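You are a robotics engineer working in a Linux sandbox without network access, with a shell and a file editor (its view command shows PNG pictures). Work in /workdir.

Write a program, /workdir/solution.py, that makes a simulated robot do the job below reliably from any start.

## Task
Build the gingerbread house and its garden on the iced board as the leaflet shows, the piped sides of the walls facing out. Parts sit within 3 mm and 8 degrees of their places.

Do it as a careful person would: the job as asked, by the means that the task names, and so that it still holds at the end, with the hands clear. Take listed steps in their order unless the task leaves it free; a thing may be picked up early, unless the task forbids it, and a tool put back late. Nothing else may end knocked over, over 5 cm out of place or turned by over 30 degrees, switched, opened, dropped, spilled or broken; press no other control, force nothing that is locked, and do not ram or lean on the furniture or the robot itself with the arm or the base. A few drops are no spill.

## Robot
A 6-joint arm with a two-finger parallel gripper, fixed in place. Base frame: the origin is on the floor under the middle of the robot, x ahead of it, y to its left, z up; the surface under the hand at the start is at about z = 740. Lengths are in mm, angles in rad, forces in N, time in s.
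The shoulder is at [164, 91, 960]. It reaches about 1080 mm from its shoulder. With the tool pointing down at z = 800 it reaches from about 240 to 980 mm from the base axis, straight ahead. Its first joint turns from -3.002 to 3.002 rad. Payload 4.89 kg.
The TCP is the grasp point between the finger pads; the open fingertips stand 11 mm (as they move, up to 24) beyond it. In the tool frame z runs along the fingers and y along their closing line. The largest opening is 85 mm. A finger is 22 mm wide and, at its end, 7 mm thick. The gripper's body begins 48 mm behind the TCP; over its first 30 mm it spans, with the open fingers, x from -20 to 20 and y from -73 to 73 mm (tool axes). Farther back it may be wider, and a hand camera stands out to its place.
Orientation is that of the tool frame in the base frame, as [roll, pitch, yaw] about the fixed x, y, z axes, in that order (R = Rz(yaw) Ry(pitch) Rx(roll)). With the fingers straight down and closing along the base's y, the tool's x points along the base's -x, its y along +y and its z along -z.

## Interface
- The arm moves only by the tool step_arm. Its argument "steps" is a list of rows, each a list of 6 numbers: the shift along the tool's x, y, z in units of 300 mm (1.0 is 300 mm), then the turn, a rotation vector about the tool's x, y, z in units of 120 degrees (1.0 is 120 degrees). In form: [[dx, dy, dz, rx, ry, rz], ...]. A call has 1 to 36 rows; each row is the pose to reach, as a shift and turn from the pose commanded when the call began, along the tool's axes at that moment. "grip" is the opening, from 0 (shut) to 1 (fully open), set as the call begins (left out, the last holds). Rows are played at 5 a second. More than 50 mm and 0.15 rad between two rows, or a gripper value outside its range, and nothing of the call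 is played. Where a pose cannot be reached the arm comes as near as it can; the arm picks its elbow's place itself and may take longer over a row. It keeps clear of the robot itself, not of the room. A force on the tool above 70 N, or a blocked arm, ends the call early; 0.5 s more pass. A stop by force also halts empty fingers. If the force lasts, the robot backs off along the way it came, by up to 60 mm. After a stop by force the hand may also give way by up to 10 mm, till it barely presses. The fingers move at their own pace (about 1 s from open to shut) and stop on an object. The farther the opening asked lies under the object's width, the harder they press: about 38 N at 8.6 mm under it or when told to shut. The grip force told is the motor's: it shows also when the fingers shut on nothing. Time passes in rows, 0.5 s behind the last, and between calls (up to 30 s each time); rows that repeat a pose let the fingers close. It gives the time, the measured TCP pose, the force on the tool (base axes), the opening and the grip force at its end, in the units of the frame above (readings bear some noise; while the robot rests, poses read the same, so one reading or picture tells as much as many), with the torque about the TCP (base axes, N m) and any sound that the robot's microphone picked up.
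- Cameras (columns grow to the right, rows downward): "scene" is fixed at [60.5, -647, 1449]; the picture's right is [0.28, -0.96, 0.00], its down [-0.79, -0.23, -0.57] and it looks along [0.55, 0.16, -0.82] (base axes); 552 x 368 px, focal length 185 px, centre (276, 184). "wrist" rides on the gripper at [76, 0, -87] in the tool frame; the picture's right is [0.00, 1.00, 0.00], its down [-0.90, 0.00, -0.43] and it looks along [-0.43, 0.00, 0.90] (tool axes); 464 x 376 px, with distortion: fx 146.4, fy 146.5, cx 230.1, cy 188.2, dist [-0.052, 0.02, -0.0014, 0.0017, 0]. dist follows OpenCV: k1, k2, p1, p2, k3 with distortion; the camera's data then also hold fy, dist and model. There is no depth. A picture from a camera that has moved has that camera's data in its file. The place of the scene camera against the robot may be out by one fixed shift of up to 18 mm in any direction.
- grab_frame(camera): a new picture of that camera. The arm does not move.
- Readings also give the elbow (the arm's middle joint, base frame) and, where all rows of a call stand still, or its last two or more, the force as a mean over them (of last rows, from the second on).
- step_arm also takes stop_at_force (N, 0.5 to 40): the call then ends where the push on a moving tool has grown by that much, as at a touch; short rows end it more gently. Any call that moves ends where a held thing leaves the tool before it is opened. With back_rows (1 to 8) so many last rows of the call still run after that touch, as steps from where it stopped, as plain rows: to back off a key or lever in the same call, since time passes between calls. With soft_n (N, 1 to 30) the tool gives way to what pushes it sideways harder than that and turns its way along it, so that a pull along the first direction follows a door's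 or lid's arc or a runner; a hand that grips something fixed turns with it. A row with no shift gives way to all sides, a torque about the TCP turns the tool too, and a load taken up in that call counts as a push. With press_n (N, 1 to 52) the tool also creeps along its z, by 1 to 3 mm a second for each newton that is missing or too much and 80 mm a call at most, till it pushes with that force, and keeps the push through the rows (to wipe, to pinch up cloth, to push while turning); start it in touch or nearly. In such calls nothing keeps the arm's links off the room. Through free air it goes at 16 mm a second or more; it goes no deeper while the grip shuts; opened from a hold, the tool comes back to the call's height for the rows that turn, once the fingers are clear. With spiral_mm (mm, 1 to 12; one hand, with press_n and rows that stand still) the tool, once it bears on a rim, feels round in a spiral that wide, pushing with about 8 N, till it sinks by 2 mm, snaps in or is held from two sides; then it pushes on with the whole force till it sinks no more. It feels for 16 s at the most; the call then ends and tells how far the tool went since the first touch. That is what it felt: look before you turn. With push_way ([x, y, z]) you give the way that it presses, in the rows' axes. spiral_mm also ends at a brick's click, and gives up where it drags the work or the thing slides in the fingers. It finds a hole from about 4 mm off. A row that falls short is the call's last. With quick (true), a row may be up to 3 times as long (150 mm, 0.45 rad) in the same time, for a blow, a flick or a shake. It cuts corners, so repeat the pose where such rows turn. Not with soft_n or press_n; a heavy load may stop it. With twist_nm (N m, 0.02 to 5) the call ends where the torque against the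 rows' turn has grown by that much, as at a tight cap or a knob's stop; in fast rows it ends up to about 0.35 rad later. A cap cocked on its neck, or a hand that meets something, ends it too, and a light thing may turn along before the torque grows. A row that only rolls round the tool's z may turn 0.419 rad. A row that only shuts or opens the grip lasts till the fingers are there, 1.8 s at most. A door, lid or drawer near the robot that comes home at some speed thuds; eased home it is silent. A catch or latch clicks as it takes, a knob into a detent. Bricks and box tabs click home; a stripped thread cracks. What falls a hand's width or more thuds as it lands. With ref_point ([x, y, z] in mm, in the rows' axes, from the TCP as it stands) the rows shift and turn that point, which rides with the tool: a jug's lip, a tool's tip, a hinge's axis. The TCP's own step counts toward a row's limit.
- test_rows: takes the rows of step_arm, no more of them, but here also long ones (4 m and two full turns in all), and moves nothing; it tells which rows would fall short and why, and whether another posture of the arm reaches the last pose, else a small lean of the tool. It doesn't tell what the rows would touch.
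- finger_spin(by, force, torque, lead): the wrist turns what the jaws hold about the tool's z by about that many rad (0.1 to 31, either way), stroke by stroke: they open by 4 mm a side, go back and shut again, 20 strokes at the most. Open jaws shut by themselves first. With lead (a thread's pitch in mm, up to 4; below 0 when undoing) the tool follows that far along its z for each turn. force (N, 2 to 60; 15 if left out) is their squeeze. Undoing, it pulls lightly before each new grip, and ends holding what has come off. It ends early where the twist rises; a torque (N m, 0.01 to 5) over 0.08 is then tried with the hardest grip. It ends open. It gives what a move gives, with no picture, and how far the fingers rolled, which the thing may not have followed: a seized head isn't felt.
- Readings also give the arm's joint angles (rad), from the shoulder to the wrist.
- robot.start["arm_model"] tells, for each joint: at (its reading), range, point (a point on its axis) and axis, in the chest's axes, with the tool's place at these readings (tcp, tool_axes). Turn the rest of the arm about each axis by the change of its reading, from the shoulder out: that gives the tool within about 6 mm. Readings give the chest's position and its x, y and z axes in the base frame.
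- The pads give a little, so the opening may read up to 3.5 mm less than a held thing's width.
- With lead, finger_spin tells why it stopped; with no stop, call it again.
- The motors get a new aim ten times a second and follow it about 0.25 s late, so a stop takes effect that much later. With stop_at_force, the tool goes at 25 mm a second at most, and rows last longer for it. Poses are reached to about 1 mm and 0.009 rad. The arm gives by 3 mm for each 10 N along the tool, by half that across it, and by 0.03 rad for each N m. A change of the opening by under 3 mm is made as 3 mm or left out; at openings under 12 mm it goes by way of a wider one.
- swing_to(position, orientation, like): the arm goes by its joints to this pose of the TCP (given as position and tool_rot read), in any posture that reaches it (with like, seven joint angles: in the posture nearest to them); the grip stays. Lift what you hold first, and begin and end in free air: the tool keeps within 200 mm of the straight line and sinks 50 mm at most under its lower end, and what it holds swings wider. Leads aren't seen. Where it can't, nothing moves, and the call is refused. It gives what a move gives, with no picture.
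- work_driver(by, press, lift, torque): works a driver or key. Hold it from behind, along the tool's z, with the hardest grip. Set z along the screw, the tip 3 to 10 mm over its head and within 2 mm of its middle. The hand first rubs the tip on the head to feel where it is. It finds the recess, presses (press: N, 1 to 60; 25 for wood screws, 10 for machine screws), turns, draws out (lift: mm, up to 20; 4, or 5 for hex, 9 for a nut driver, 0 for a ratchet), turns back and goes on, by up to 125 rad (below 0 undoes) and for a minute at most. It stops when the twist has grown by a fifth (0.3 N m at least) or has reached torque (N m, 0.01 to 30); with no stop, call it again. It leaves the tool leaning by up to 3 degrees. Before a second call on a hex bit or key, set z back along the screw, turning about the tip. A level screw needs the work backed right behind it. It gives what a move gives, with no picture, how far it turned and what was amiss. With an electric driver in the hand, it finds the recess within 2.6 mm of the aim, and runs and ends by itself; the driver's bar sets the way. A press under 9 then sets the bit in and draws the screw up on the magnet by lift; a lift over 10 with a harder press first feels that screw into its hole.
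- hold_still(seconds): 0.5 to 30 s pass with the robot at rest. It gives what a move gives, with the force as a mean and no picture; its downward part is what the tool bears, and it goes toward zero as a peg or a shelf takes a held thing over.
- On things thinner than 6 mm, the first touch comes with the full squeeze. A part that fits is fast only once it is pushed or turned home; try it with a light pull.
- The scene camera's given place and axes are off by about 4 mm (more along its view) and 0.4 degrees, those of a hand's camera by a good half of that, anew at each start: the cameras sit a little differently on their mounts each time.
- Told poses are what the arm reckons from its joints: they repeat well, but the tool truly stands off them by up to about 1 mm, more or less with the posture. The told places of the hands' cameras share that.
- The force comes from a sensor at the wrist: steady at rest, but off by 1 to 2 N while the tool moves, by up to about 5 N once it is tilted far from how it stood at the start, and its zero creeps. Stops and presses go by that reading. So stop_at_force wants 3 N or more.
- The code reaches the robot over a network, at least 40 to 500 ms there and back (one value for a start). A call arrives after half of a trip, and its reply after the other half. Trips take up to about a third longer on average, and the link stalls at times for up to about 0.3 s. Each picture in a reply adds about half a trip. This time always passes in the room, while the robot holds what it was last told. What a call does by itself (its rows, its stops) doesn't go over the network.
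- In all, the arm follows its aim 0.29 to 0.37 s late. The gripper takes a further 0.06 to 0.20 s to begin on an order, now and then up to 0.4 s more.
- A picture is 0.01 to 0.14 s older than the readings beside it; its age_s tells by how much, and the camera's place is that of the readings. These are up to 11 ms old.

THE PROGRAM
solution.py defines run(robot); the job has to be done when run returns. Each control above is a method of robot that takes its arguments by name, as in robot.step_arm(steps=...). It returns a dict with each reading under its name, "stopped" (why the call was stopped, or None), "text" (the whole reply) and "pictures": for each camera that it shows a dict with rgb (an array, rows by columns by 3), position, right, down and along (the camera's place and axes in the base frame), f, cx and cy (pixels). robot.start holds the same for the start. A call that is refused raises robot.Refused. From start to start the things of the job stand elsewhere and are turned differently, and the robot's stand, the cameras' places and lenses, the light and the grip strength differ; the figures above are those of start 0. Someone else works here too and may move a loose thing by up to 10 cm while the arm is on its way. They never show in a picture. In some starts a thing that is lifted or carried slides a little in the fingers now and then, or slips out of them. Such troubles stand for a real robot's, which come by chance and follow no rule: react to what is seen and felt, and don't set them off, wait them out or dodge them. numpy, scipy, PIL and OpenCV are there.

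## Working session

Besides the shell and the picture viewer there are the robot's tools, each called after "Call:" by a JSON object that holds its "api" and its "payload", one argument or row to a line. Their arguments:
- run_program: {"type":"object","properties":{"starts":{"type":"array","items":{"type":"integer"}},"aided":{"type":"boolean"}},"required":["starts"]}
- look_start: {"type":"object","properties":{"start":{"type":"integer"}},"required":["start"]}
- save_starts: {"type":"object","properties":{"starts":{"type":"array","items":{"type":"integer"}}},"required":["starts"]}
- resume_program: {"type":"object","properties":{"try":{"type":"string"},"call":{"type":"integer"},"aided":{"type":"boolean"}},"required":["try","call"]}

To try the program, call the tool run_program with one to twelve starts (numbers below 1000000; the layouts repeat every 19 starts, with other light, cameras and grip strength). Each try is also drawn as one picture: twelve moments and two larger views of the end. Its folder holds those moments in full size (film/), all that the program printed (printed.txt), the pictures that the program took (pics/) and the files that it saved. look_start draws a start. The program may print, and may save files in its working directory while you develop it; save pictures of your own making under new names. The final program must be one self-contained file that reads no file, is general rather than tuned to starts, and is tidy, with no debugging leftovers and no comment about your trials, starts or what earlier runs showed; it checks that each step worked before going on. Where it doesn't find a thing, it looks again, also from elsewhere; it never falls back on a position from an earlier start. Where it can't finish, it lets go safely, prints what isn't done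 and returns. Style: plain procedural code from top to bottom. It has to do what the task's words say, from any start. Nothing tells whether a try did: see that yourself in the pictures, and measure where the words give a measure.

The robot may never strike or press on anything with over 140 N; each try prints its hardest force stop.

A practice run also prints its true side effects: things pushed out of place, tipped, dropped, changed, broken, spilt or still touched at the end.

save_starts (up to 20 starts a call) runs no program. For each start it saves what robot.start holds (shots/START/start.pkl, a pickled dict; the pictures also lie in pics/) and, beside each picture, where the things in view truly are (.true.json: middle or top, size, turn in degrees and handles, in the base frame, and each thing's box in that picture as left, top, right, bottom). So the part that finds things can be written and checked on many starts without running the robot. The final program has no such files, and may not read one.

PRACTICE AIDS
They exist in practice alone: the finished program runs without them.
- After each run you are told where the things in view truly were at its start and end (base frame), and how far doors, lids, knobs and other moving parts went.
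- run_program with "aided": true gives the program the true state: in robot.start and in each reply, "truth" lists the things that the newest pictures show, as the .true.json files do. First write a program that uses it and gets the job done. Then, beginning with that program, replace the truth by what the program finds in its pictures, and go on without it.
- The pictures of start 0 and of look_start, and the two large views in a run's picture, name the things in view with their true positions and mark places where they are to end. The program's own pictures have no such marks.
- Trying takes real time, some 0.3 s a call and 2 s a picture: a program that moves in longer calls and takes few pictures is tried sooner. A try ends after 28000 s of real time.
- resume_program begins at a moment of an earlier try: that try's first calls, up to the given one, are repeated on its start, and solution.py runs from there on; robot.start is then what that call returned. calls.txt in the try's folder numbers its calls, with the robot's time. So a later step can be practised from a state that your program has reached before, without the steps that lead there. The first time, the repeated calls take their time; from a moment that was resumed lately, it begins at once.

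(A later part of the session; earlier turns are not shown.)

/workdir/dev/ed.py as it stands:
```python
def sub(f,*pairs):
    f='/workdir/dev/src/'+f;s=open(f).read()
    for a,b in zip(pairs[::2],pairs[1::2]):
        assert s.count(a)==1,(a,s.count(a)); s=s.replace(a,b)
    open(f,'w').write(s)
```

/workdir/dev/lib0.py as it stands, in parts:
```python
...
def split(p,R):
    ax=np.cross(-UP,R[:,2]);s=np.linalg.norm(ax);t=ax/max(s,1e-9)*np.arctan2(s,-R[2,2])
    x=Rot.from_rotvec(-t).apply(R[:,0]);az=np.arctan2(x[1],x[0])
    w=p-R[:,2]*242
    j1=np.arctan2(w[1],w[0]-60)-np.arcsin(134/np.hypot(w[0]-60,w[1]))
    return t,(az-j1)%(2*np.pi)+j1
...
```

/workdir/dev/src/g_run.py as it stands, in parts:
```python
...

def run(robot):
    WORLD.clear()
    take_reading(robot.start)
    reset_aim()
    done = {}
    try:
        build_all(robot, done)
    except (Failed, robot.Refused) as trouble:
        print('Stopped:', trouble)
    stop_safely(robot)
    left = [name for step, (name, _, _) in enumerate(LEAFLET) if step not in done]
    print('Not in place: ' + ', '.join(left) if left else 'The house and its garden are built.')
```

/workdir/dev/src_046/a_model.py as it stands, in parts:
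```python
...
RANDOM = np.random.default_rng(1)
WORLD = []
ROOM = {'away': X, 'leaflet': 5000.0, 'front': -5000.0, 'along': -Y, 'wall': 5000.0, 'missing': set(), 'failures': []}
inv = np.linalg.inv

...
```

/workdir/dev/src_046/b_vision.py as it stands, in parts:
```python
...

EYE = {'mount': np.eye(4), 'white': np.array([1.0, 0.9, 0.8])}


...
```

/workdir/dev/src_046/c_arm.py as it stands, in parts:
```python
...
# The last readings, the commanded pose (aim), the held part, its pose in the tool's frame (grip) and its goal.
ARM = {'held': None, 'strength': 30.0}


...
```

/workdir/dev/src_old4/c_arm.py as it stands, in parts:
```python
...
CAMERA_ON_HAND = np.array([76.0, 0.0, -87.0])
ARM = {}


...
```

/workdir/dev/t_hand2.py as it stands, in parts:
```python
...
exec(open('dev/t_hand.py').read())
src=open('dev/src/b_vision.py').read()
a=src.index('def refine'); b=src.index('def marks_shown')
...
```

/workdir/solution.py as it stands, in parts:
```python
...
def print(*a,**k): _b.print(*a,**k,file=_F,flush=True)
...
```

```bash
cd /workdir && grep -n "lru_cache" -A2 dev/src/*.py | head -30; grep -n "ROOM\[" dev/src/*.py | grep -v "failures" | head -40; cat dev/off.py | head -30; sed -n 60,292p dev/src/c_arm.py
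```

```text
dev/src/a_model.py:7:from functools import lru_cache
dev/src/a_model.py-8-
dev/src/a_model.py-9-import cv2
--
dev/src/c_arm.py:134:@lru_cache(maxsize=None)
dev/src/c_arm.py-135-def hand_points(opening):
dev/src/c_arm.py-136-    """Points on the skin of the fingers, the gripper and its camera, in the tool's frame."""
--
dev/src/e_plan.py:113:@lru_cache(maxsize=None)
dev/src/e_plan.py-114-def fixed_holds(name):
dev/src/e_plan.py-115-    if name == 'roof':
--
dev/src/e_plan.py:137:@lru_cache(maxsize=None)
dev/src/e_plan.py-138-def swept_hand(width):
dev/src/e_plan.py-139-    """Points of the open hand on its way in."""
dev/src/a_model.py:266:    return TABLE + np.clip(2 * (points @ ROOM['away'] - ROOM['leaflet']), 0, 290)
dev/src/c_arm.py:41:            and np.arctan2(side[1], side[0]) > -16 * DEG and forearm @ ROOM['along'] < ROOM['wall'] - 75
dev/src/c_arm.py:215:    return 50 if ROOM['missing'] else 12
dev/src/d_find.py:99:    ROOM['along'] = unit(first - second)
dev/src/d_find.py:100:    ROOM['wall'] = (first + second) / 2 @ ROOM['along'] + 615
dev/src/d_find.py:107:    ROOM['away'] = away * np.sign(away @ (first - SHOULDER))
dev/src/d_find.py:108:    ROOM['front'] = min((corners_of(base) @ ROOM['away']).min() for base in bases()) - 80
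dev/src/d_find.py:109:    ROOM['leaflet'] = max((corners_of(thing) @ ROOM['away']).max() for thing in WORLD) + 35
dev/src/d_find.py:153:        in_range = point @ ROOM['away'] > ROOM['front'] and np.linalg.norm(point - nearest_base(point)['pose'][:3, 3]) < 400
dev/src/d_find.py:333:    ROOM['missing'].add(name)
dev/src/d_find.py:341:                ROOM['missing'].discard(name)
dev/src/e_plan.py:369:    return max(0, ROOM['front'] + 80 - point @ ROOM['away'], np.linalg.norm((point - nearest_base(point)['pose'][:3, 3])[:2]) - 250)
dev/src/f_do.py:238:        ROOM['missing'].discard(thing['name'])
import glob,pickle,sys,os,json,time
sys.path.insert(0,'/workdir/dev')
from mont import mont
exec(''.join(open(f).read() for f in sorted(glob.glob('/workdir/dev/src/[a-z]_*.py'))))
np.set_printoptions(precision=2,suppress=True,linewidth=170)
def P(T):
    z=T[:3,2];return '(%.1f,%.1f,%.1f yaw %.1f tilt %.1f)'%(*T[:3,3],np.degrees(yaw_of(T)),np.degrees(np.arccos(np.clip(z[2],-1,1))))
def load(run):
    global L
    L=pickle.load(open(glob.glob(f'/workdir/runs/{run}*/log.pkl')[0],'rb'));EYE.update(L['eye']);setworld(L['world']);return L
def setworld(w):
    WORLD[:]=[]
    for e in w: new_thing(e[0],e[1])
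    for t,e in zip(WORLD,w):
        if len(e)>2: t['base']=e[2] and named(e[2])[0]; continue
        for b in bases():
            q=carry(inv(b['pose']),t['pose'][:3,3])
            if t['name'] in PLATES and abs(q[0])<150 and abs(q[1])<140 and q[2]<25: t['base']=b
    if len(racks())==2: fence_off_leaflet(); fence_off_wall()
def at_pic(n): setworld(L['calls'][n-1][4])
def pics(): return [i+1 for i,c in enumerate(L['calls']) if c[2].get('pictures')]
def pic(n):
    p=dict(list(L['calls'][n-1][2]['pictures'].values())[0]);p['rgb']=cv2.imdecode(p['rgb'],1);return p
def V(n):
    v=make_view(pic(n));v['n']=n;return v
def named(n): return [t for t in WORLD if t['name']==n]
def draw(v,things=None,sc=2,around=None,size=120,gain=1.0):
    im=cv2.resize(np.clip(v['rgb']*gain,0,255).astype(np.uint8),None,fx=sc,fy=sc,interpolation=cv2.INTER_CUBIC)
    D=render(v,WORLD)[0]
    for t in (WORLD if things is None else things):
        marks = [part_way(share) for share in np.linspace(0, 1, 9)]
        turn = 8 * max(np.linalg.norm(difference(a, b)[3:]) for a, b in zip(marks, marks[1:]))
        count = max(1, int(np.ceil(max(np.linalg.norm(end[:3, 3] - start[:3, 3]) / step, turn / 0.138))))
    return [part_way((k + 1) / count) for k in range(count)]


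def take_reading(reply):
    ARM['pose'] = frame(reply['position'], Rotation.from_euler('xyz', reply['tool_rot']).as_matrix())
    ARM['opening'], ARM['squeeze'], ARM['stopped'] = reply['opening'], reply['finger_force'], reply.get('stopped') or ''


def reset_aim():
    ARM['aim'], ARM['doubt'] = ARM['pose'], np.diag([0.3, 0.3, 0.3, 0.002, 0.002, 0.002]) ** 2


def track_aim(aim, free):
    """Keeps the estimate of the commanded pose, from which all rows count, true to the readings in free air."""
    step = inv(ARM['aim']) @ aim
    back = step[:3, :3].T
    lever = np.block([[back, -back @ np.cross(np.eye(3), step[:3, 3])], [np.zeros((3, 3)), back]])
    doubt = lever @ ARM['doubt'] @ lever.T + np.diag([0.04, 0.04, 0.04, 1e-4, 1e-4, 1e-4]) ** 2
    if free:
        gain = doubt @ inv(doubt + np.diag([0.5, 0.5, 0.5, 0.004, 0.004, 0.004]) ** 2)
        aim, doubt = aim @ nudges(gain @ difference(aim, ARM['pose']))[0], doubt - gain @ doubt
    ARM['aim'], ARM['doubt'] = aim, doubt


def check_hold():
    if ARM['held'] and (ARM['opening'] < 1.5 or ARM['squeeze'] < 1.2):
        raise Dropped


def play(robot, poses, free=False, **options):
    """Plays poses as rows. Tells whether all were played."""
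    for first in range(0, len(poses), 36):
        batch = poses[first:first + 36]
        rows = [(difference(ARM['aim'], pose) / ([300] * 3 + [120 * DEG] * 3)).tolist() for pose in batch]
        take_reading(robot.step_arm(steps=rows, **options))
        miss, way = difference(batch[-1], ARM['pose']), difference(ARM['aim'], batch[-1])
        reached = not ARM['stopped'] and np.linalg.norm(miss[:3]) < (4 if free else 12) and np.linalg.norm(miss[3:]) < 0.08
        if reached:
            track_aim(batch[-1], free and first + 36 >= len(poses))
        elif "row's line" in ARM['stopped']:
            share = difference(ARM['aim'], ARM['pose'])[:3] @ way[:3] / (way[:3] @ way[:3])
            track_aim(ARM['aim'] @ nudges(way * share)[0], False)
            ARM['doubt'] += np.diag([0.2, 0.2, 0.2, 0, 0, 0]) ** 2
        else:
            reset_aim()
        check_hold()
        if 'left the tool' in ARM['stopped']:
            # The fingers are not holding any less than they should, so the way goes on from the nearest row.
            row = first + np.argmin([separation(ARM['pose'], pose) for pose in batch])
            return play(robot, poses[row:], free, **options)
        if not reached:
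            return False
    return True


def move(robot, *targets, step=45.0, rest=1, free=False, **options):
    poses = []
    for target in targets:
        poses += between(poses[-1] if poses else ARM['aim'], target, step)
    return play(robot, poses + poses[-1:] * rest, free, **options)


def set_fingers(robot, opening):
    play(robot, [ARM['aim']] * 3, grip=min(opening / 85, 1))


def tip_length(opening):
    """How far the fingertips stand beyond the TCP."""
    return 24.5 - 57.15 * (1 - np.sqrt(1 - (opening / 114.3 - 0.1) ** 2))


@lru_cache(maxsize=None)
def hand_points(opening):
    """Points on the skin of the fingers, the gripper and its camera, in the tool's frame."""
    half, tip = opening / 2, tip_length(opening)
    sections = [(tip - back, 11, half, half + 7) for back in (0, 3, 6, 10, 14, 18, 23, 28, 33, 38)]
    sections += [(tip - back, 7.5, half + 7, half + y)
                 for back, y in ((4, 9.5), (6.5, 12), (9, 13.5), (13, 14), (18, 14), (23, 14), (28, 14.5), (33, 15), (38, 18))]
    sections += [(z, 20, 0, min(73, half + y))
                 for z, y in ((tip - 44, 24), (-28, 31), (-34, 36), (-41, 42), (-48, 48), (-55, 55), (-62, 62), (-70, 64), (-78, 66))]
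    points = [(x, side * y, z) for z, width, near, far in sections for side in (-1, 1)
              for x in np.linspace(-width, width, 5) for y in np.linspace(near, far, 3 + int(far - near) // 10)]
    points += [heading(a) * r + Z * z for z, r in ((-80, 40), (-100, 42), (-125, 42), (-150, 45), (-190, 50))
               for a in np.arange(18) * 20 * DEG]
    points += [CAMERA_ON_HAND + (x, y, z) for x in (-30, -18, -5, 6, 18) for y in (-22, -11, 0, 11, 22) for z in (-30, 8)]
    return np.array(points)


def wrist_points(tool):
    """Points on the underside of the wrist's joints, with the tool at this pose."""
    out, side = wrist(tool[:3, 3], tool[:3, 2])[:2]
    centre = tool[:3, 3] - 242 * tool[:3, 2]
    joints = [centre + a * out + b * side for a, b in ((20, 0), (-40, 0), (-100, 15), (-100, -65), (-100, -145))]
    return np.vstack([joint + 48 * BALL for joint in joints])


def distance_from(bodies, points):
    """The least distance of these points from the bodies, negative inside, 25 at the most."""
    least = 25.0
    for body in bodies:
        near = ((points > body['vertices'].min(0) - least) & (points < body['vertices'].max(0) + least)).all(1)
        if near.any():
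            least = min(least, body['distance'](points[near]).min())
        if least < 0:
            break
    return least


def clearance(points, *ignored):
    """The least distance of these points from the table and from all things."""
    least = (points[:, 2] - ground(points)).min()
    low, high = points.min(0) - 25, points.max(0) + 25
    for thing in WORLD:
        corners = corners_of(thing)
        if least > 0 and (corners.max(0) > low).all() and (corners.min(0) < high).all() and all(thing is not i for i in ignored):
            least = min(least, distance_from(SHAPES[thing['name']], carry(inv(thing['pose']), points)))
    return least


def part_gap(points, other):
    return distance_from(SHAPES[other['name']], carry(inv(other['pose']), points))


def gap_to_parts(points, ignored):
    """The least distance of these points from all parts but one."""
    return min(part_gap(points, other) for other in WORLD if other is not ignored and other['name'] not in SLOTS)


def column(points, heights=(0, 12, 25, 40, 60, 85)):
    """Points on their way straight up."""
    return np.vstack([points + height * Z for height in heights])


def map_cell(points):
    return np.clip(points[..., :2] / 4 + 350.5, 0, 699).astype(np.int32)


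def skyline(ignored):
    """A map of how high things stand on the table, each widened by a margin."""
    heights = np.full((700, 700), TABLE + BOARD_TOP, np.float32)
    shapes = [corners_of(thing) for thing in WORLD if thing is not ignored]
    for corners in sorted(shapes, key=lambda corners: corners[:, 2].max()):
        cv2.fillConvexPoly(heights, cv2.convexHull(map_cell(corners)), max(corners[:, 2].max(), TABLE + BOARD_TOP))
    return cv2.dilate(heights, np.ones((7, 7), np.uint8)).T


def height_over(heights, points):
    return (points[:, 2] - np.maximum(heights[tuple(map_cell(points).T)], ground(points))).min()


def headroom():
    """How far to keep over all that is known: more while a part is missing, which may lie on top of it."""
    return 50 if ROOM['missing'] else 12


def overhead(pose, height):
    """The pose lifted to that height, drawn in toward the robot where the arm is too short for it."""
    pose = raised(pose, max(0, height - pose[2, 3]))
    while wrist(pose[:3, 3], pose[:3, 2])[2] > 808:
        pose = at(*unit((SHOULDER - pose[:3, 3]) * (1, 1, 0)) * 4) @ pose
    return pose


def route(start, end, opening):
    """Rows that go up, across and down again, as high as the hand and what it holds need to pass over everything."""
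    points = [hand_points(round(ARM['opening'])), hand_points(round(opening))]
    if ARM['held']:
        points += [carry(ARM['grip'], SKINS[ARM['held']['name']]) + Z * slid for slid in (0, LONGEST_SLIDE)]
    points, heights = np.vstack(points), skyline(ARM['held'])
    rows = [start] + between(start, end, 40)
    fine = [start] + [pose for a, b in zip(rows, rows[1:]) for pose in between(a, b, 0, 4)]
    needs = [pose[2, 3] + headroom() - height_over(heights, np.vstack([carry(pose, points), wrist_points(pose)])) for pose in fine]
    levels = np.array([max(*needs[max(0, 4 * k - 4):4 * k + 5], pose[2, 3]) for k, pose in enumerate(rows)])
    levels = np.minimum(np.maximum.accumulate(levels), np.maximum.accumulate(levels[::-1])[::-1])
    stops = [overhead(pose, level) for pose, level in zip(rows, levels)]
    poses = [start]
    for k, stop in enumerate(stops + [end]):
        if separation(poses[-1], stop) > 0.5:
            poses += between(poses[-1], stop, 48) + [stop] * (k == 0 or k == len(stops) - 1)
    return poses[1:]


def travel(robot, target, opening=None):
    """Goes to a pose in free air, over everything on the way. Tells whether it got there."""
    options = {} if opening is None else {'grip': opening / 85}
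    for _ in range(2):
        poses = route(ARM['aim'], target, ARM['opening'] if opening is None else opening)
        while poses and np.allclose(poses[-1], target, atol=1e-6):
            poses.pop()
        if play(robot, poses + [target] * 3, True, **options):
            return True
        outward = at(*12 * heading(bearing(ARM['aim'][:3, 3]))) @ ARM['aim']
        move(robot, overhead(outward, outward[2, 3] + 30))
    return False


def snap(robot):
    return make_view(robot.grab_frame(camera='wrist')['pictures']['wrist'])


def viewpoint(eye, azimuth):
    """A pose that has the camera at eye, looking down, on that side of the tool or as near to it as can be reached."""
    outward = unit((eye - SHOULDER) * (1, 1, 0))
    inward = unit((SHOULDER + 550 * heading(max(bearing(eye), -60 * DEG)) - eye) * (1, 1, 0))
    hand = hand_points(round(ARM['opening']))
    hand = np.vstack([hand, hand + (headroom() - 12) * Z])
    for pull in range(0, 500, 30):
        for lean in (0, 0.2):
            for change in (0, 180, 25, -25, 155, -155, 55, -55, 90, -90):
                pose = pointing((0, 0, 0), outward * lean - Z, heading(azimuth + change * DEG))
                pose[:3, 3] = eye + inward * pull - pose[:3, :3] @ CAMERA_ON_HAND
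                while reachable(pose):
                    if clearance(carry(pose, hand)) > 12:
                        return pose
                    pose = raised(pose, 10)
    raise Failed('a place to look from is out of reach')


def look(robot, eye, azimuth):
    travel(robot, viewpoint(eye, azimuth))
    return snap(robot)


def look_twice(robot, spot, height, azimuth, aside=55):
    """Two pictures from above a spot, one from either side of the line through it along the azimuth."""
    azimuth += np.pi * (heading(azimuth) @ ARM['aim'][:3, 0] < 0)
    eyes = [np.r_[spot[:2], height] + aside * heading(azimuth + side * np.pi / 2) for side in (1, -1)]
    return [look(robot, eye, azimuth) for eye in sorted(eyes, key=lambda eye: np.linalg.norm(eye - ARM['aim'][:3, 3]))]
```

```bash
cd /workdir && python - <<'EOF'
exec(open('dev/ed.py').read())
sub('a_model.py', """WORLD = []
ROOM = {'away': X, 'leaflet': 5000.0, 'front': -5000.0, 'along': -Y, 'wall': 5000.0, 'missing': set(), 'failures': []}
""", """# The things found so far.
WORLD = []
# The bounds of the free room, the parts that are missing, and the tool's poses at which something failed.
ROOM = {}
""")
sub('b_vision.py', """EYE = {'mount': np.eye(4), 'white': np.array([1.0, 0.9, 0.8])}
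""", """# The correction of the hand camera's place, and the colour in which it shows white.
EYE = {}
""")
sub('c_arm.py', """ARM = {'held': None, 'strength': 30.0}
""", """ARM = {}
""")
sub('g_run.py', """def run(robot):
    WORLD.clear()
    take_reading""", """def start_afresh():
    WORLD.clear()
    ROOM.update(away=X, leaflet=5000.0, front=-5000.0, along=-Y, wall=5000.0, missing=set(), failures=[])
    EYE.update(mount=np.eye(4), white=np.array([1.0, 0.9, 0.8]))
    ARM.update(held=None, strength=30.0)


def run(robot):
    start_afresh()
    take_reading""")
EOF
sed -i '4a start_afresh()' dev/off.py; head -6 dev/off.py; grep -n "EYE\[" dev/src/*.py; grep -n "ARM\['bias'\]\|ARM\['goal'\]" dev/src/*.py | head; ./mk.sh; python -c "
exec(open('solution.py').read().split('# ======== development')[0]); start_afresh(); print(ROOM, EYE, ARM)"; rm -f log.txt; cp -r dev/src dev/src_047
```

```text
import glob,pickle,sys,os,json,time
sys.path.insert(0,'/workdir/dev')
from mont import mont
exec(''.join(open(f).read() for f in sorted(glob.glob('/workdir/dev/src/[a-z]_*.py'))))
start_afresh()
np.set_printoptions(precision=2,suppress=True,linewidth=170)
dev/src/b_vision.py:13:    r, g, b = np.log(np.maximum(cv2.GaussianBlur(rgb, (0, 0), 0.6), 0) / EYE['white'] + 4).transpose(2, 0, 1)
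dev/src/b_vision.py:46:    return view['told'] @ EYE['mount'] if view['on_hand'] else view['told']
dev/src/b_vision.py:203:    mount, swell = EYE['mount'], 0.0
dev/src/b_vision.py:208:            pull = -stiffness * np.r_[difference(first, thing['pose'] @ pivot), difference(mount, EYE['mount']), swell]
dev/src/b_vision.py:226:                EYE['mount'] = EYE['mount'] @ nudges(step[6:12])[0]
dev/src/d_find.py:69:        EYE['white'], EYE['mount'] = white / white[0], np.eye(4)
dev/src/f_do.py:56:        ARM['bias'] = inv(fit_in_hand(thing, thing['pose'], plan['pinch'], snap(robot), 0.03)[0]) @ thing['pose']
dev/src/f_do.py:61:    ARM['held'], ARM['goal'] = thing, plan['goal']
dev/src/f_do.py:150:            seen = seen_pose(thing, ARM['pose'] @ ARM['grip'] @ inv(ARM['bias']), plan['pinch'], view)
dev/src/f_do.py:151:            ARM['grip'] = inv(ARM['pose']) @ seen @ ARM['bias']
dev/src/f_do.py:237:    if not seek(robot, thing['name'], spot) and examine(robot, thing['name'], ARM['goal']):
{'away': array([1., 0., 0.]), 'leaflet': 5000.0, 'front': -5000.0, 'along': array([-0., -1., -0.]), 'wall': 5000.0, 'missing': set(), 'failures': []} {'mount': array([[1., 0., 0., 0.],
       [0., 1., 0., 0.],
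       [0., 0., 1., 0.],
       [0., 0., 0., 1.]]), 'white': array([1. , 0.9, 0.8])} {'held': None, 'strength': 30.0}
```

Call:
{"api": "run_program", "payload": {
  "starts": [313,315,323,325,327,328,332,333,334,337,339,340]
}}

```text
start 313: the program ran to its end; ended at 1677 s after 801 calls; force stops 0; side effects: gh lolly1 on the floor; picture: runs/047_start313/film.png
truly, at the start (base frame, mm): iced board middle [599.0, -533.0, 750.0], turned -50.0 degrees; ridge biscuit middle [229.0, -710.0, 762.0], turned -131.0 degrees; biscuit chimney middle [737.0, -228.0, 771.0], turned -145.0 degrees; iced snowman middle [369.0, -626.0, 775.0], turned -131.0 degrees; biscuit wall middle [820.0, -263.0, 777.0], turned -137.0 degrees; doorway gable middle [857.0, -310.0, 789.0], turned -137.0 degrees; roof biscuit middle [783.0, -108.0, 764.0], turned 94.0 degrees; forked tree half middle [758.0, -402.0, 779.0], turned -137.0 degrees; pointed tree half middle [718.0, -358.0, 784.0], turned -137.0 degrees; gingerbread man middle [717.0, -284.0, 778.0], turned -137.0 degrees; biscuit fence middle [790.0, -216.0, 763.0], turned -137.0 degrees; pink lollipop middle [605.0, -237.0, 769.0], turned -137.0 degrees; biscuit wall middle [308.0, -779.0, 777.0], turned -131.0 degrees; window gable middle [356.0, -815.0, 789.0], turned -131.0 degrees; roof biscuit middle [186.0, -671.0, 764.0], turned -131.0 degrees; forked tree half middle [446.0, -714.0, 779.0], turned -131.0 degrees
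truly, at the end (base frame, mm): iced board middle [599.0, -533.0, 750.0], turned -50.0 degrees; biscuit door middle [601.0, -556.0, 775.0], turned -139.0 degrees; ridge biscuit middle [637.0, -501.0, 851.0], turned -139.0 degrees; biscuit chimney middle [636.0, -501.0, 872.0], turned 130.0 degrees; iced snowman middle [648.0, -637.0, 781.0], turned -49.0 degrees; doorway gable middle [607.0, -527.0, 805.0], turned -49.0 degrees; roof biscuit middle [661.0, -529.0, 836.0], turned 41.0 degrees; forked tree half middle [716.0, -578.0, 785.0], turned 130.0 degrees; pointed tree half middle [716.0, -578.0, 800.0], turned -139.0 degrees; gingerbread man middle [516.0, -505.0, 784.0], turned 131.0 degrees; biscuit fence middle [461.0, -525.0, 769.0], turned 130.0 degrees; pink lollipop middle [506.0, -577.0, 775.0], turned -157.0 degrees; window gable middle [668.0, -474.0, 805.0], turned 131.0 degrees; roof biscuit middle [613.0, -472.0, 836.0], turned 41.0 degrees; forked tree half middle [574.0, -410.0, 785.0], turned -49.0 degrees; pointed tree half middle [574.0, -410.0, 800.0], turned -139.0 degrees
DROP-roof seek-roof det-roof DROP-roof seek-roof DROP-snow seek-snow det-snow det-snow DROP-man seek-man det-man det-man seek-loll-NONE FAIL-loll str seek-loll-NONE FAIL-loll seek-loll-NONE FAIL-loll | Not in place: lollipop
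calls 801 real 2714 cpu 294

start 315: the program ran to its end; ended at 979 s after 500 calls; force stops 0; side effects: none; picture: runs/047_start315/film.png
truly, at the start (base frame, mm): iced board middle [513.0, -407.0, 750.0], turned -131.0 degrees; biscuit door middle [634.0, -212.0, 769.0], turned -133.0 degrees; ridge biscuit middle [170.0, -621.0, 762.0], turned -131.0 degrees; biscuit chimney middle [535.0, -140.0, 771.0], turned -44.0 degrees; iced snowman middle [310.0, -538.0, 775.0], turned -131.0 degrees; biscuit wall middle [780.0, -137.0, 777.0], turned -133.0 degrees; doorway gable middle [820.0, -182.0, 789.0], turned -133.0 degrees; roof biscuit middle [651.0, -71.0, 764.0], turned 39.0 degrees; forked tree half middle [728.0, -280.0, 779.0], turned -133.0 degrees; pointed tree half middle [684.0, -239.0, 784.0], turned -133.0 degrees; gingerbread man middle [678.0, -165.0, 778.0], turned -133.0 degrees; biscuit fence middle [747.0, -92.0, 763.0], turned -133.0 degrees; pink lollipop middle [525.0, -88.0, 746.0], turned -41.0 degrees; biscuit wall middle [249.0, -690.0, 777.0], turned -131.0 degrees; window gable middle [298.0, -726.0, 789.0], turned -131.0 degrees; roof biscuit middle [133.0, -527.0, 764.0], turned 138.0 degrees
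truly, at the end (base frame, mm): iced board middle [583.0, -459.0, 750.0], turned -130.0 degrees; biscuit door middle [560.0, -465.0, 775.0], turned 140.0 degrees; ridge biscuit middle [621.0, -492.0, 851.0], turned -40.0 degrees; biscuit chimney middle [621.0, -491.0, 872.0], turned -131.0 degrees; iced snowman middle [488.0, -525.0, 781.0], turned -131.0 degrees; doorway gable middle [591.0, -466.0, 805.0], turned -131.0 degrees; roof biscuit middle [598.0, -521.0, 836.0], turned -40.0 degrees; forked tree half middle [701.0, -414.0, 785.0], turned -131.0 degrees; pointed tree half middle [701.0, -414.0, 800.0], turned 140.0 degrees; gingerbread man middle [598.0, -373.0, 784.0], turned -130.0 degrees; biscuit fence middle [569.0, -322.0, 769.0], turned -130.0 degrees; pink lollipop middle [524.0, -375.0, 775.0], turned 0.0 degrees; window gable middle [652.0, -518.0, 805.0], turned 50.0 degrees; roof biscuit middle [646.0, -464.0, 836.0], turned 140.0 degrees; forked tree half middle [558.0, -582.0, 785.0], turned -131.0 degrees; pointed tree half middle [557.0, -581.0, 800.0], turned -41.0 degrees
rebase DROP-ridg seek-ridg det-loll str | The house and its garden are built.
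calls 500 real 1632 cpu 107

start 323: the program ran to its end; ended at 1739 s after 845 calls; force stops 0; side effects: none; picture: runs/047_start323/film.png
truly, at the start (base frame, mm): iced board middle [433.0, -540.0, 750.0], turned -135.0 degrees; biscuit door middle [557.0, -359.0, 769.0], turned -135.0 degrees; ridge biscuit middle [94.0, -732.0, 762.0], turned -135.0 degrees; biscuit chimney middle [513.0, -218.0, 771.0], turned -63.0 degrees; iced snowman middle [239.0, -656.0, 775.0], turned -135.0 degrees; biscuit wall middle [706.0, -288.0, 777.0], turned -135.0 degrees; doorway gable middle [745.0, -334.0, 789.0], turned -135.0 degrees; roof biscuit middle [620.0, -136.0, 764.0], turned -4.0 degrees; forked tree half middle [649.0, -430.0, 779.0], turned -135.0 degrees; pointed tree half middle [607.0, -387.0, 784.0], turned -135.0 degrees; gingerbread man middle [603.0, -313.0, 778.0], turned -135.0 degrees; biscuit fence middle [674.0, -243.0, 763.0], turned -135.0 degrees; pink lollipop middle [445.0, -310.0, 746.0], turned -118.0 degrees; biscuit wall middle [169.0, -805.0, 777.0], turned -135.0 degrees; window gable middle [215.0, -844.0, 789.0], turned -135.0 degrees; roof biscuit middle [49.0, -653.0, 764.0], turned 24.0 degrees
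truly, at the end (base frame, mm): iced board middle [433.0, -540.0, 750.0], turned -135.0 degrees; biscuit door middle [410.0, -543.0, 775.0], turned 135.0 degrees; ridge biscuit middle [469.0, -575.0, 851.0], turned -45.0 degrees; biscuit chimney middle [469.0, -576.0, 872.0], turned -135.0 degrees; iced snowman middle [333.0, -598.0, 781.0], turned -135.0 degrees; biscuit wall middle [496.0, -548.0, 783.0], turned 135.0 degrees; doorway gable middle [441.0, -546.0, 805.0], turned -135.0 degrees; roof biscuit middle [496.0, -548.0, 836.0], turned -45.0 degrees; forked tree half middle [554.0, -505.0, 785.0], turned -135.0 degrees; pointed tree half middle [554.0, -504.0, 800.0], turned 135.0 degrees; gingerbread man middle [455.0, -454.0, 784.0], turned -135.0 degrees; biscuit fence middle [430.0, -402.0, 769.0], turned -135.0 degrees; pink lollipop middle [382.0, -450.0, 775.0], turned -61.0 degrees; biscuit wall middle [442.0, -601.0, 783.0], turned -45.0 degrees; window gable middle [498.0, -603.0, 805.0], turned 45.0 degrees; roof biscuit middle [443.0, -602.0, 836.0], turned -45.0 degrees
DROP-door seek-door det-door det-door DROP-door seek-door det-door nopeck-door det-door nopeck-door det-door room-door aside-loll det-door det-door str str | The house and its garden are built.
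calls 845 real 2782 cpu 232

start 325: the program ran to its end; ended at 1160 s after 562 calls; force stops 0; side effects: none; picture: runs/047_start325/film.png
truly, at the start (base frame, mm): iced board middle [475.0, -582.0, 750.0], turned -136.0 degrees; biscuit door middle [636.0, -392.0, 769.0], turned -137.0 degrees; ridge biscuit middle [134.0, -789.0, 762.0], turned -132.0 degrees; biscuit chimney middle [591.0, -367.0, 771.0], turned 118.0 degrees; iced snowman middle [274.0, -708.0, 775.0], turned -132.0 degrees; biscuit wall middle [787.0, -326.0, 777.0], turned -137.0 degrees; doorway gable middle [825.0, -373.0, 789.0], turned -137.0 degrees; roof biscuit middle [665.0, -267.0, 764.0], turned -109.0 degrees; forked tree half middle [726.0, -465.0, 779.0], turned -137.0 degrees; pointed tree half middle [685.0, -422.0, 784.0], turned -137.0 degrees; gingerbread man middle [684.0, -347.0, 778.0], turned -137.0 degrees; biscuit fence middle [757.0, -279.0, 763.0], turned -137.0 degrees; pink lollipop middle [776.0, -80.0, 746.0], turned -121.0 degrees; biscuit wall middle [212.0, -860.0, 777.0], turned -132.0 degrees; window gable middle [260.0, -896.0, 789.0], turned -132.0 degrees; roof biscuit middle [90.0, -751.0, 764.0], turned -132.0 degrees
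truly, at the end (base frame, mm): iced board middle [475.0, -581.0, 750.0], turned -136.0 degrees; biscuit door middle [451.0, -584.0, 775.0], turned 134.0 degrees; ridge biscuit middle [509.0, -617.0, 852.0], turned -46.0 degrees; biscuit chimney middle [510.0, -618.0, 872.0], turned 44.0 degrees; iced snowman middle [374.0, -637.0, 781.0], turned -136.0 degrees; doorway gable middle [482.0, -588.0, 805.0], turned -136.0 degrees; roof biscuit middle [483.0, -643.0, 836.0], turned 134.0 degrees; forked tree half middle [596.0, -548.0, 785.0], turned -136.0 degrees; pointed tree half middle [596.0, -548.0, 800.0], turned 134.0 degrees; gingerbread man middle [498.0, -496.0, 784.0], turned -136.0 degrees; biscuit fence middle [474.0, -443.0, 769.0], turned -136.0 degrees; pink lollipop middle [424.0, -491.0, 775.0], turned 82.0 degrees; window gable middle [537.0, -646.0, 805.0], turned 44.0 degrees; roof biscuit middle [537.0, -592.0, 836.0], turned -46.0 degrees; forked tree half middle [437.0, -700.0, 785.0], turned -136.0 degrees; pointed tree half middle [437.0, -700.0, 800.0], turned -46.0 degrees
unconf-wind unconf-wall amiss[1] FAIL-wind aside-wind unconf-door rebase | The house and its garden are built.
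calls 562 real 1890 cpu 173

start 327: the program ran to its end; ended at 2142 s after 925 calls; force stops 0; side effects: none; picture: runs/047_start327/film.png
truly, at the start (base frame, mm): iced board middle [457.0, -425.0, 750.0], turned -133.0 degrees; biscuit door middle [625.0, -209.0, 769.0], turned -133.0 degrees; ridge biscuit middle [128.0, -626.0, 762.0], turned -133.0 degrees; biscuit chimney middle [536.0, -157.0, 771.0], turned 32.0 degrees; iced snowman middle [271.0, -548.0, 775.0], turned -133.0 degrees; biscuit wall middle [771.0, -133.0, 777.0], turned -133.0 degrees; doorway gable middle [811.0, -178.0, 789.0], turned -133.0 degrees; roof biscuit middle [624.0, -52.0, 764.0], turned 97.0 degrees; forked tree half middle [720.0, -277.0, 779.0], turned -133.0 degrees; pointed tree half middle [676.0, -236.0, 784.0], turned -133.0 degrees; gingerbread man middle [669.0, -162.0, 778.0], turned -133.0 degrees; biscuit fence middle [737.0, -88.0, 763.0], turned -133.0 degrees; pink lollipop middle [423.0, -192.0, 746.0], turned -58.0 degrees; biscuit wall middle [204.0, -698.0, 777.0], turned -133.0 degrees; window gable middle [251.0, -736.0, 789.0], turned -133.0 degrees; roof biscuit middle [72.0, -560.0, 764.0], turned 68.0 degrees
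truly, at the end (base frame, mm): iced board middle [457.0, -425.0, 750.0], turned -133.0 degrees; biscuit door middle [434.0, -428.0, 775.0], turned 136.0 degrees; ridge biscuit middle [494.0, -459.0, 851.0], turned -44.0 degrees; biscuit chimney middle [494.0, -459.0, 872.0], turned 46.0 degrees; iced snowman middle [358.0, -486.0, 781.0], turned -134.0 degrees; biscuit wall middle [520.0, -431.0, 783.0], turned 136.0 degrees; doorway gable middle [464.0, -431.0, 805.0], turned -133.0 degrees; roof biscuit middle [520.0, -432.0, 836.0], turned 137.0 degrees; forked tree half middle [576.0, -387.0, 785.0], turned -135.0 degrees; pointed tree half middle [576.0, -386.0, 800.0], turned 136.0 degrees; gingerbread man middle [476.0, -339.0, 784.0], turned -134.0 degrees; biscuit fence middle [450.0, -287.0, 769.0], turned -133.0 degrees; pink lollipop middle [366.0, -375.0, 775.0], turned -18.0 degrees; biscuit wall middle [467.0, -487.0, 783.0], turned -43.0 degrees; window gable middle [523.0, -486.0, 805.0], turned 46.0 degrees; roof biscuit middle [468.0, -486.0, 836.0], turned 137.0 degrees
DROP-door seek-door det-door DROP-fork seek-fork det-fork DROP-poin seek-poin NOPLAN-poin room-poin drag-poin det-poin det-poin nopeck-poin det-poin room-poin drag-poin det-poin DROP-poin seek-poin det-poin det-poin DROP-man seek-man det-man DROP-man seek-man det-man str | The house and its garden are built.
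calls 925 real 3183 cpu 313

start 328: the program ran to its end; ended at 1342 s after 593 calls; force stops 0; side effects: none; picture: runs/047_start328/film.png
truly, at the start (base frame, mm): iced board middle [551.0, -604.0, 750.0], turned -135.0 degrees; biscuit door middle [628.0, -359.0, 769.0], turned -135.0 degrees; ridge biscuit middle [156.0, -742.0, 762.0], turned -135.0 degrees; biscuit chimney middle [540.0, -241.0, 771.0], turned -22.0 degrees; iced snowman middle [301.0, -668.0, 775.0], turned -135.0 degrees; biscuit wall middle [776.0, -288.0, 777.0], turned -135.0 degrees; doorway gable middle [815.0, -334.0, 789.0], turned -135.0 degrees; roof biscuit middle [666.0, -144.0, 764.0], turned -99.0 degrees; forked tree half middle [720.0, -430.0, 779.0], turned -135.0 degrees; pointed tree half middle [677.0, -387.0, 784.0], turned -135.0 degrees; gingerbread man middle [674.0, -313.0, 778.0], turned -135.0 degrees; biscuit fence middle [745.0, -243.0, 763.0], turned -135.0 degrees; pink lollipop middle [758.0, -453.0, 746.0], turned -35.0 degrees; biscuit wall middle [230.0, -817.0, 777.0], turned -135.0 degrees; window gable middle [276.0, -856.0, 789.0], turned -135.0 degrees; roof biscuit middle [69.0, -712.0, 764.0], turned 148.0 degrees
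truly, at the end (base frame, mm): iced board middle [551.0, -604.0, 750.0], turned -135.0 degrees; biscuit door middle [528.0, -607.0, 775.0], turned 135.0 degrees; ridge biscuit middle [587.0, -639.0, 851.0], turned -45.0 degrees; biscuit chimney middle [587.0, -639.0, 872.0], turned 45.0 degrees; iced snowman middle [450.0, -660.0, 781.0], turned -135.0 degrees; biscuit wall middle [614.0, -613.0, 783.0], turned 135.0 degrees; doorway gable middle [559.0, -610.0, 805.0], turned -135.0 degrees; roof biscuit middle [614.0, -613.0, 836.0], turned -46.0 degrees; forked tree half middle [672.0, -569.0, 785.0], turned -135.0 degrees; pointed tree half middle [672.0, -569.0, 800.0], turned 135.0 degrees; gingerbread man middle [573.0, -519.0, 784.0], turned -135.0 degrees; biscuit fence middle [549.0, -466.0, 769.0], turned -135.0 degrees; pink lollipop middle [500.0, -514.0, 775.0], turned -97.0 degrees; biscuit wall middle [560.0, -666.0, 783.0], turned -45.0 degrees; window gable middle [616.0, -668.0, 805.0], turned 45.0 degrees; roof biscuit middle [561.0, -665.0, 836.0], turned 134.0 degrees
DROP-wind seek-wind det-wind det-loll DROP-loll seek-loll unconf-loll det-loll | The house and its garden are built.
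calls 593 real 2110 cpu 163

start 332: the program ran to its end; ended at 1048 s after 493 calls; force stops 0; side effects: none; picture: runs/047_start332/film.png
truly, at the start (base frame, mm): iced board middle [599.0, -533.0, 750.0], turned -50.0 degrees; biscuit door middle [669.0, -328.0, 769.0], turned -137.0 degrees; ridge biscuit middle [229.0, -710.0, 762.0], turned -131.0 degrees; biscuit chimney middle [737.0, -228.0, 771.0], turned -145.0 degrees; iced snowman middle [369.0, -626.0, 775.0], turned -131.0 degrees; biscuit wall middle [820.0, -263.0, 777.0], turned -137.0 degrees; doorway gable middle [857.0, -310.0, 789.0], turned -137.0 degrees; roof biscuit middle [783.0, -108.0, 764.0], turned 94.0 degrees; forked tree half middle [758.0, -402.0, 779.0], turned -137.0 degrees; pointed tree half middle [718.0, -358.0, 784.0], turned -137.0 degrees; gingerbread man middle [717.0, -284.0, 778.0], turned -137.0 degrees; biscuit fence middle [790.0, -216.0, 763.0], turned -137.0 degrees; pink lollipop middle [605.0, -237.0, 769.0], turned -137.0 degrees; biscuit wall middle [308.0, -779.0, 777.0], turned -131.0 degrees; window gable middle [356.0, -815.0, 789.0], turned -131.0 degrees; roof biscuit middle [186.0, -671.0, 764.0], turned -131.0 degrees
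truly, at the end (base frame, mm): iced board middle [599.0, -533.0, 750.0], turned -50.0 degrees; ridge biscuit middle [638.0, -500.0, 852.0], turned -140.0 degrees; biscuit chimney middle [637.0, -500.0, 873.0], turned 130.0 degrees; iced snowman middle [649.0, -637.0, 781.0], turned -48.0 degrees; doorway gable middle [607.0, -527.0, 805.0], turned -50.0 degrees; roof biscuit middle [662.0, -529.0, 836.0], turned 40.0 degrees; forked tree half middle [716.0, -577.0, 785.0], turned 130.0 degrees; pointed tree half middle [716.0, -578.0, 800.0], turned -140.0 degrees; gingerbread man middle [516.0, -504.0, 784.0], turned 130.0 degrees; biscuit fence middle [461.0, -524.0, 769.0], turned 130.0 degrees; pink lollipop middle [506.0, -577.0, 775.0], turned -157.0 degrees; window gable middle [668.0, -475.0, 805.0], turned 130.0 degrees; roof biscuit middle [613.0, -472.0, 836.0], turned -140.0 degrees; forked tree half middle [574.0, -410.0, 785.0], turned -50.0 degrees; pointed tree half middle [574.0, -410.0, 800.0], turned -140.0 degrees; gingerbread man middle [605.0, -609.0, 784.0], turned -50.0 degrees
DROP-roof seek-roof det-loll | The house and its garden are built.
calls 493 real 1684 cpu 111

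start 333: the program ran to its end; ended at 1011 s after 466 calls; force stops 0; side effects: none; picture: runs/047_start333/film.png
truly, at the start (base frame, mm): iced board middle [618.0, -501.0, 750.0], turned 129.0 degrees; biscuit door middle [658.0, -249.0, 769.0], turned -134.0 degrees; ridge biscuit middle [218.0, -630.0, 762.0], turned -129.0 degrees; biscuit chimney middle [750.0, -57.0, 771.0], turned 59.0 degrees; iced snowman middle [354.0, -540.0, 775.0], turned -129.0 degrees; biscuit wall middle [806.0, -176.0, 777.0], turned -134.0 degrees; doorway gable middle [845.0, -221.0, 789.0], turned -134.0 degrees; roof biscuit middle [646.0, -49.0, 764.0], turned -114.0 degrees; forked tree half middle [752.0, -318.0, 779.0], turned -134.0 degrees; pointed tree half middle [708.0, -277.0, 784.0], turned -134.0 degrees; gingerbread man middle [704.0, -202.0, 778.0], turned -134.0 degrees; biscuit fence middle [773.0, -130.0, 763.0], turned -134.0 degrees; pink lollipop middle [529.0, -162.0, 746.0], turned 152.0 degrees; biscuit wall middle [300.0, -696.0, 777.0], turned -129.0 degrees; window gable middle [350.0, -729.0, 789.0], turned -129.0 degrees; roof biscuit middle [145.0, -576.0, 764.0], turned -117.0 degrees
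truly, at the end (base frame, mm): iced board middle [618.0, -501.0, 750.0], turned 129.0 degrees; ridge biscuit middle [579.0, -531.0, 852.0], turned -141.0 degrees; biscuit chimney middle [580.0, -531.0, 872.0], turned -51.0 degrees; iced snowman middle [571.0, -395.0, 781.0], turned -51.0 degrees; doorway gable middle [610.0, -506.0, 805.0], turned 129.0 degrees; roof biscuit middle [602.0, -561.0, 836.0], turned -141.0 degrees; forked tree half middle [641.0, -624.0, 785.0], turned 129.0 degrees; pointed tree half middle [641.0, -624.0, 800.0], turned -141.0 degrees; gingerbread man middle [613.0, -424.0, 784.0], turned 129.0 degrees; biscuit fence middle [636.0, -364.0, 769.0], turned 129.0 degrees; pink lollipop middle [713.0, -459.0, 775.0], turned -60.0 degrees; window gable middle [548.0, -557.0, 805.0], turned -51.0 degrees; roof biscuit middle [556.0, -502.0, 836.0], turned -141.0 degrees; forked tree half middle [503.0, -452.0, 785.0], turned -51.0 degrees; pointed tree half middle [503.0, -453.0, 800.0], turned -141.0 degrees; gingerbread man middle [700.0, -531.0, 784.0], turned -51.0 degrees
det-loll | The house and its garden are built.
calls 466 real 1625 cpu 106

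start 334: the program ran to its end; ended at 1026 s after 475 calls; force stops 0; side effects: none; picture: runs/047_start334/film.png
truly, at the start (base frame, mm): iced board middle [513.0, -407.0, 750.0], turned -131.0 degrees; biscuit door middle [634.0, -212.0, 769.0], turned -133.0 degrees; ridge biscuit middle [170.0, -621.0, 762.0], turned -131.0 degrees; biscuit chimney middle [535.0, -140.0, 771.0], turned -44.0 degrees; iced snowman middle [310.0, -538.0, 775.0], turned -131.0 degrees; biscuit wall middle [780.0, -137.0, 777.0], turned -133.0 degrees; doorway gable middle [820.0, -182.0, 789.0], turned -133.0 degrees; roof biscuit middle [651.0, -71.0, 764.0], turned 39.0 degrees; forked tree half middle [728.0, -280.0, 779.0], turned -133.0 degrees; pointed tree half middle [684.0, -239.0, 784.0], turned -133.0 degrees; gingerbread man middle [678.0, -165.0, 778.0], turned -133.0 degrees; biscuit fence middle [747.0, -92.0, 763.0], turned -133.0 degrees; pink lollipop middle [525.0, -88.0, 746.0], turned -41.0 degrees; biscuit wall middle [249.0, -690.0, 777.0], turned -131.0 degrees; window gable middle [298.0, -726.0, 789.0], turned -131.0 degrees; roof biscuit middle [133.0, -527.0, 764.0], turned 138.0 degrees
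truly, at the end (base frame, mm): iced board middle [513.0, -407.0, 750.0], turned -131.0 degrees; biscuit door middle [489.0, -413.0, 775.0], turned 139.0 degrees; ridge biscuit middle [550.0, -440.0, 852.0], turned -41.0 degrees; biscuit chimney middle [550.0, -440.0, 873.0], turned -131.0 degrees; iced snowman middle [416.0, -472.0, 781.0], turned -131.0 degrees; biscuit wall middle [575.0, -412.0, 783.0], turned 139.0 degrees; doorway gable middle [520.0, -414.0, 805.0], turned -132.0 degrees; roof biscuit middle [575.0, -412.0, 836.0], turned -41.0 degrees; forked tree half middle [630.0, -363.0, 785.0], turned -131.0 degrees; pointed tree half middle [630.0, -365.0, 800.0], turned 139.0 degrees; gingerbread man middle [528.0, -321.0, 784.0], turned -131.0 degrees; biscuit fence middle [499.0, -270.0, 769.0], turned -131.0 degrees; pink lollipop middle [454.0, -322.0, 775.0], turned 15.0 degrees; biscuit wall middle [525.0, -469.0, 783.0], turned -41.0 degrees; window gable middle [580.0, -466.0, 805.0], turned 49.0 degrees; roof biscuit middle [526.0, -469.0, 836.0], turned 139.0 degrees
str det-loll str | The house and its garden are built.
calls 475 real 1660 cpu 86

start 337: the program ran to its end; ended at 1185 s after 502 calls; force stops 0; side effects: none; picture: runs/047_start337/film.png
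truly, at the start (base frame, mm): iced board middle [581.0, -476.0, 750.0], turned -137.0 degrees; biscuit door middle [703.0, -284.0, 769.0], turned -133.0 degrees; ridge biscuit middle [229.0, -673.0, 762.0], turned -136.0 degrees; biscuit chimney middle [722.0, -217.0, 771.0], turned 138.0 degrees; iced snowman middle [376.0, -601.0, 775.0], turned -136.0 degrees; biscuit wall middle [848.0, -207.0, 777.0], turned -133.0 degrees; doorway gable middle [889.0, -252.0, 789.0], turned -133.0 degrees; roof biscuit middle [734.0, -59.0, 764.0], turned -12.0 degrees; forked tree half middle [797.0, -351.0, 779.0], turned -133.0 degrees; pointed tree half middle [753.0, -310.0, 784.0], turned -133.0 degrees; gingerbread man middle [747.0, -236.0, 778.0], turned -133.0 degrees; biscuit fence middle [815.0, -163.0, 763.0], turned -133.0 degrees; pink lollipop middle [561.0, -221.0, 746.0], turned 82.0 degrees; biscuit wall middle [302.0, -748.0, 777.0], turned -136.0 degrees; window gable middle [347.0, -788.0, 789.0], turned -136.0 degrees; roof biscuit middle [160.0, -612.0, 764.0], turned -122.0 degrees
truly, at the end (base frame, mm): iced board middle [581.0, -476.0, 750.0], turned -137.0 degrees; biscuit door middle [558.0, -478.0, 775.0], turned 133.0 degrees; ridge biscuit middle [616.0, -511.0, 852.0], turned -47.0 degrees; biscuit chimney middle [615.0, -511.0, 872.0], turned 43.0 degrees; iced snowman middle [479.0, -530.0, 781.0], turned -137.0 degrees; doorway gable middle [589.0, -482.0, 805.0], turned -137.0 degrees; roof biscuit middle [643.0, -485.0, 836.0], turned -47.0 degrees; forked tree half middle [702.0, -444.0, 785.0], turned -137.0 degrees; pointed tree half middle [702.0, -443.0, 800.0], turned 133.0 degrees; gingerbread man middle [605.0, -391.0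, 784.0], turned -137.0 degrees; biscuit fence middle [582.0, -338.0, 769.0], turned -137.0 degrees; pink lollipop middle [494.0, -421.0, 775.0], turned 76.0 degrees; window gable middle [643.0, -540.0, 805.0], turned 43.0 degrees; roof biscuit middle [589.0, -537.0, 836.0], turned -47.0 degrees; forked tree half middle [542.0, -595.0, 785.0], turned -137.0 degrees; pointed tree half middle [543.0, -595.0, 800.0], turned -47.0 degrees
str str | The house and its garden are built.
calls 502 real 1840 cpu 110

start 339: the program ran to its end; ended at 2178 s after 1040 calls; force stops 0; side effects: none; picture: runs/047_start339/film.png
truly, at the start (base frame, mm): iced board middle [492.0, -355.0, 750.0], turned 141.0 degrees; biscuit door middle [628.0, -218.0, 769.0], turned -135.0 degrees; ridge biscuit middle [147.0, -613.0, 762.0], turned -128.0 degrees; biscuit chimney middle [752.0, 21.0, 750.0], turned -47.0 degrees; iced snowman middle [282.0, -522.0, 775.0], turned -128.0 degrees; biscuit wall middle [776.0, -147.0, 777.0], turned -135.0 degrees; doorway gable middle [815.0, -193.0, 789.0], turned -135.0 degrees; roof biscuit middle [660.0, -52.0, 764.0], turned 179.0 degrees; forked tree half middle [720.0, -288.0, 779.0], turned -135.0 degrees; pointed tree half middle [677.0, -246.0, 784.0], turned -135.0 degrees; gingerbread man middle [674.0, -172.0, 778.0], turned -135.0 degrees; biscuit fence middle [745.0, -101.0, 763.0], turned -135.0 degrees; pink lollipop middle [561.0, -129.0, 769.0], turned -135.0 degrees; biscuit wall middle [230.0, -678.0, 777.0], turned -128.0 degrees; window gable middle [280.0, -711.0, 789.0], turned -128.0 degrees; roof biscuit middle [87.0, -539.0, 764.0], turned -128.0 degrees
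truly, at the end (base frame, mm): iced board middle [492.0, -355.0, 750.0], turned 141.0 degrees; ridge biscuit middle [461.0, -393.0, 851.0], turned -129.0 degrees; biscuit chimney middle [620.0, -75.0, 771.0], turned 117.0 degrees; iced snowman middle [425.0, -260.0, 781.0], turned -39.0 degrees; doorway gable middle [486.0, -363.0, 805.0], turned 140.0 degrees; roof biscuit middle [489.0, -418.0, 836.0], turned -129.0 degrees; forked tree half middle [539.0, -471.0, 785.0], turned 140.0 degrees; pointed tree half middle [539.0, -471.0, 800.0], turned -130.0 degrees; gingerbread man middle [473.0, -281.0, 784.0], turned 140.0 degrees; biscuit fence middle [482.0, -218.0, 769.0], turned -39.0 degrees; pink lollipop middle [535.0, -261.0, 775.0], turned -144.0 degrees; window gable middle [435.0, -425.0, 805.0], turned -40.0 degrees; roof biscuit middle [431.0, -370.0, 836.0], turned -129.0 degrees; forked tree half middle [369.0, -332.0, 785.0], turned -39.0 degrees; pointed tree half middle [369.0, -332.0, 800.0], turned -129.0 degrees; gingerbread man middle [579.0, -368.0, 784.0], turned -39.0 degrees
DROP-chim seek-chim-NONE seek-chim-NONE FAIL-chim DROP-fork seek-fork DROP-fenc seek-fenc det-fenc det-fenc nopeck-fenc rebase det-fenc det-fenc rebase DROP-fenc seek-fenc det-fenc seek-chim-NONE FAIL-chim seek-chim-NONE FAIL-chim | Not in place: chimney
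calls 1040 real 3327 cpu 402

start 340: the program ran to its end; ended at 1686 s after 766 calls; force stops 0; side effects: none; picture: runs/047_start340/film.png
truly, at the start (base frame, mm): iced board middle [414.0, -490.0, 750.0], turned 134.0 degrees; biscuit door middle [596.0, -385.0, 769.0], turned -128.0 degrees; ridge biscuit middle [104.0, -737.0, 762.0], turned -137.0 degrees; biscuit chimney middle [590.0, -326.0, 771.0], turned -170.0 degrees; biscuit wall middle [735.0, -296.0, 777.0], turned -128.0 degrees; doorway gable middle [779.0, -337.0, 789.0], turned -128.0 degrees; roof biscuit middle [645.0, -157.0, 764.0], turned -79.0 degrees; forked tree half middle [696.0, -444.0, 779.0], turned -128.0 degrees; pointed tree half middle [649.0, -407.0, 784.0], turned -128.0 degrees; gingerbread man middle [636.0, -333.0, 778.0], turned -128.0 degrees; biscuit fence middle [698.0, -255.0, 763.0], turned -128.0 degrees; pink lollipop middle [519.0, -305.0, 769.0], turned -128.0 degrees; biscuit wall middle [176.0, -814.0, 777.0], turned -137.0 degrees; window gable middle [221.0, -854.0, 789.0], turned -137.0 degrees; roof biscuit middle [96.0, -644.0, 764.0], turned -131.0 degrees; forked tree half middle [319.0, -761.0, 779.0], turned -137.0 degrees
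truly, at the end (base frame, mm): iced board middle [414.0, -490.0, 750.0], turned 134.0 degrees; ridge biscuit middle [379.0, -524.0, 852.0], turned -136.0 degrees; iced snowman middle [358.0, -388.0, 781.0], turned -46.0 degrees; doorway gable middle [407.0, -497.0, 805.0], turned 134.0 degrees; roof biscuit middle [404.0, -552.0, 836.0], turned -136.0 degrees; forked tree half middle [447.0, -611.0, 785.0], turned 134.0 degrees; pointed tree half middle [448.0, -610.0, 800.0], turned -136.0 degrees; gingerbread man middle [403.0, -414.0, 784.0], turned 134.0 degrees; biscuit fence middle [420.0, -352.0, 769.0], turned 134.0 degrees; pink lollipop middle [468.0, -402.0, 775.0], turned -144.0 degrees; window gable middle [349.0, -552.0, 805.0], turned -46.0 degrees; roof biscuit middle [352.0, -497.0, 836.0], turned -136.0 degrees; forked tree half middle [294.0, -452.0, 785.0], turned -46.0 degrees; pointed tree half middle [294.0, -451.0, 800.0], turned -136.0 degrees; gingerbread man middle [498.0, -513.0, 784.0], turned -46.0 degrees; biscuit fence middle [552.0, -489.0, 769.0], turned -47.0 degrees
seek-chim-NONE seek-chim-NONE FAIL-chim seek-chim-NONE FAIL-chim seek-chim-NONE FAIL-chim | Not in place: chimney
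calls 766 real 2615 cpu 323
```

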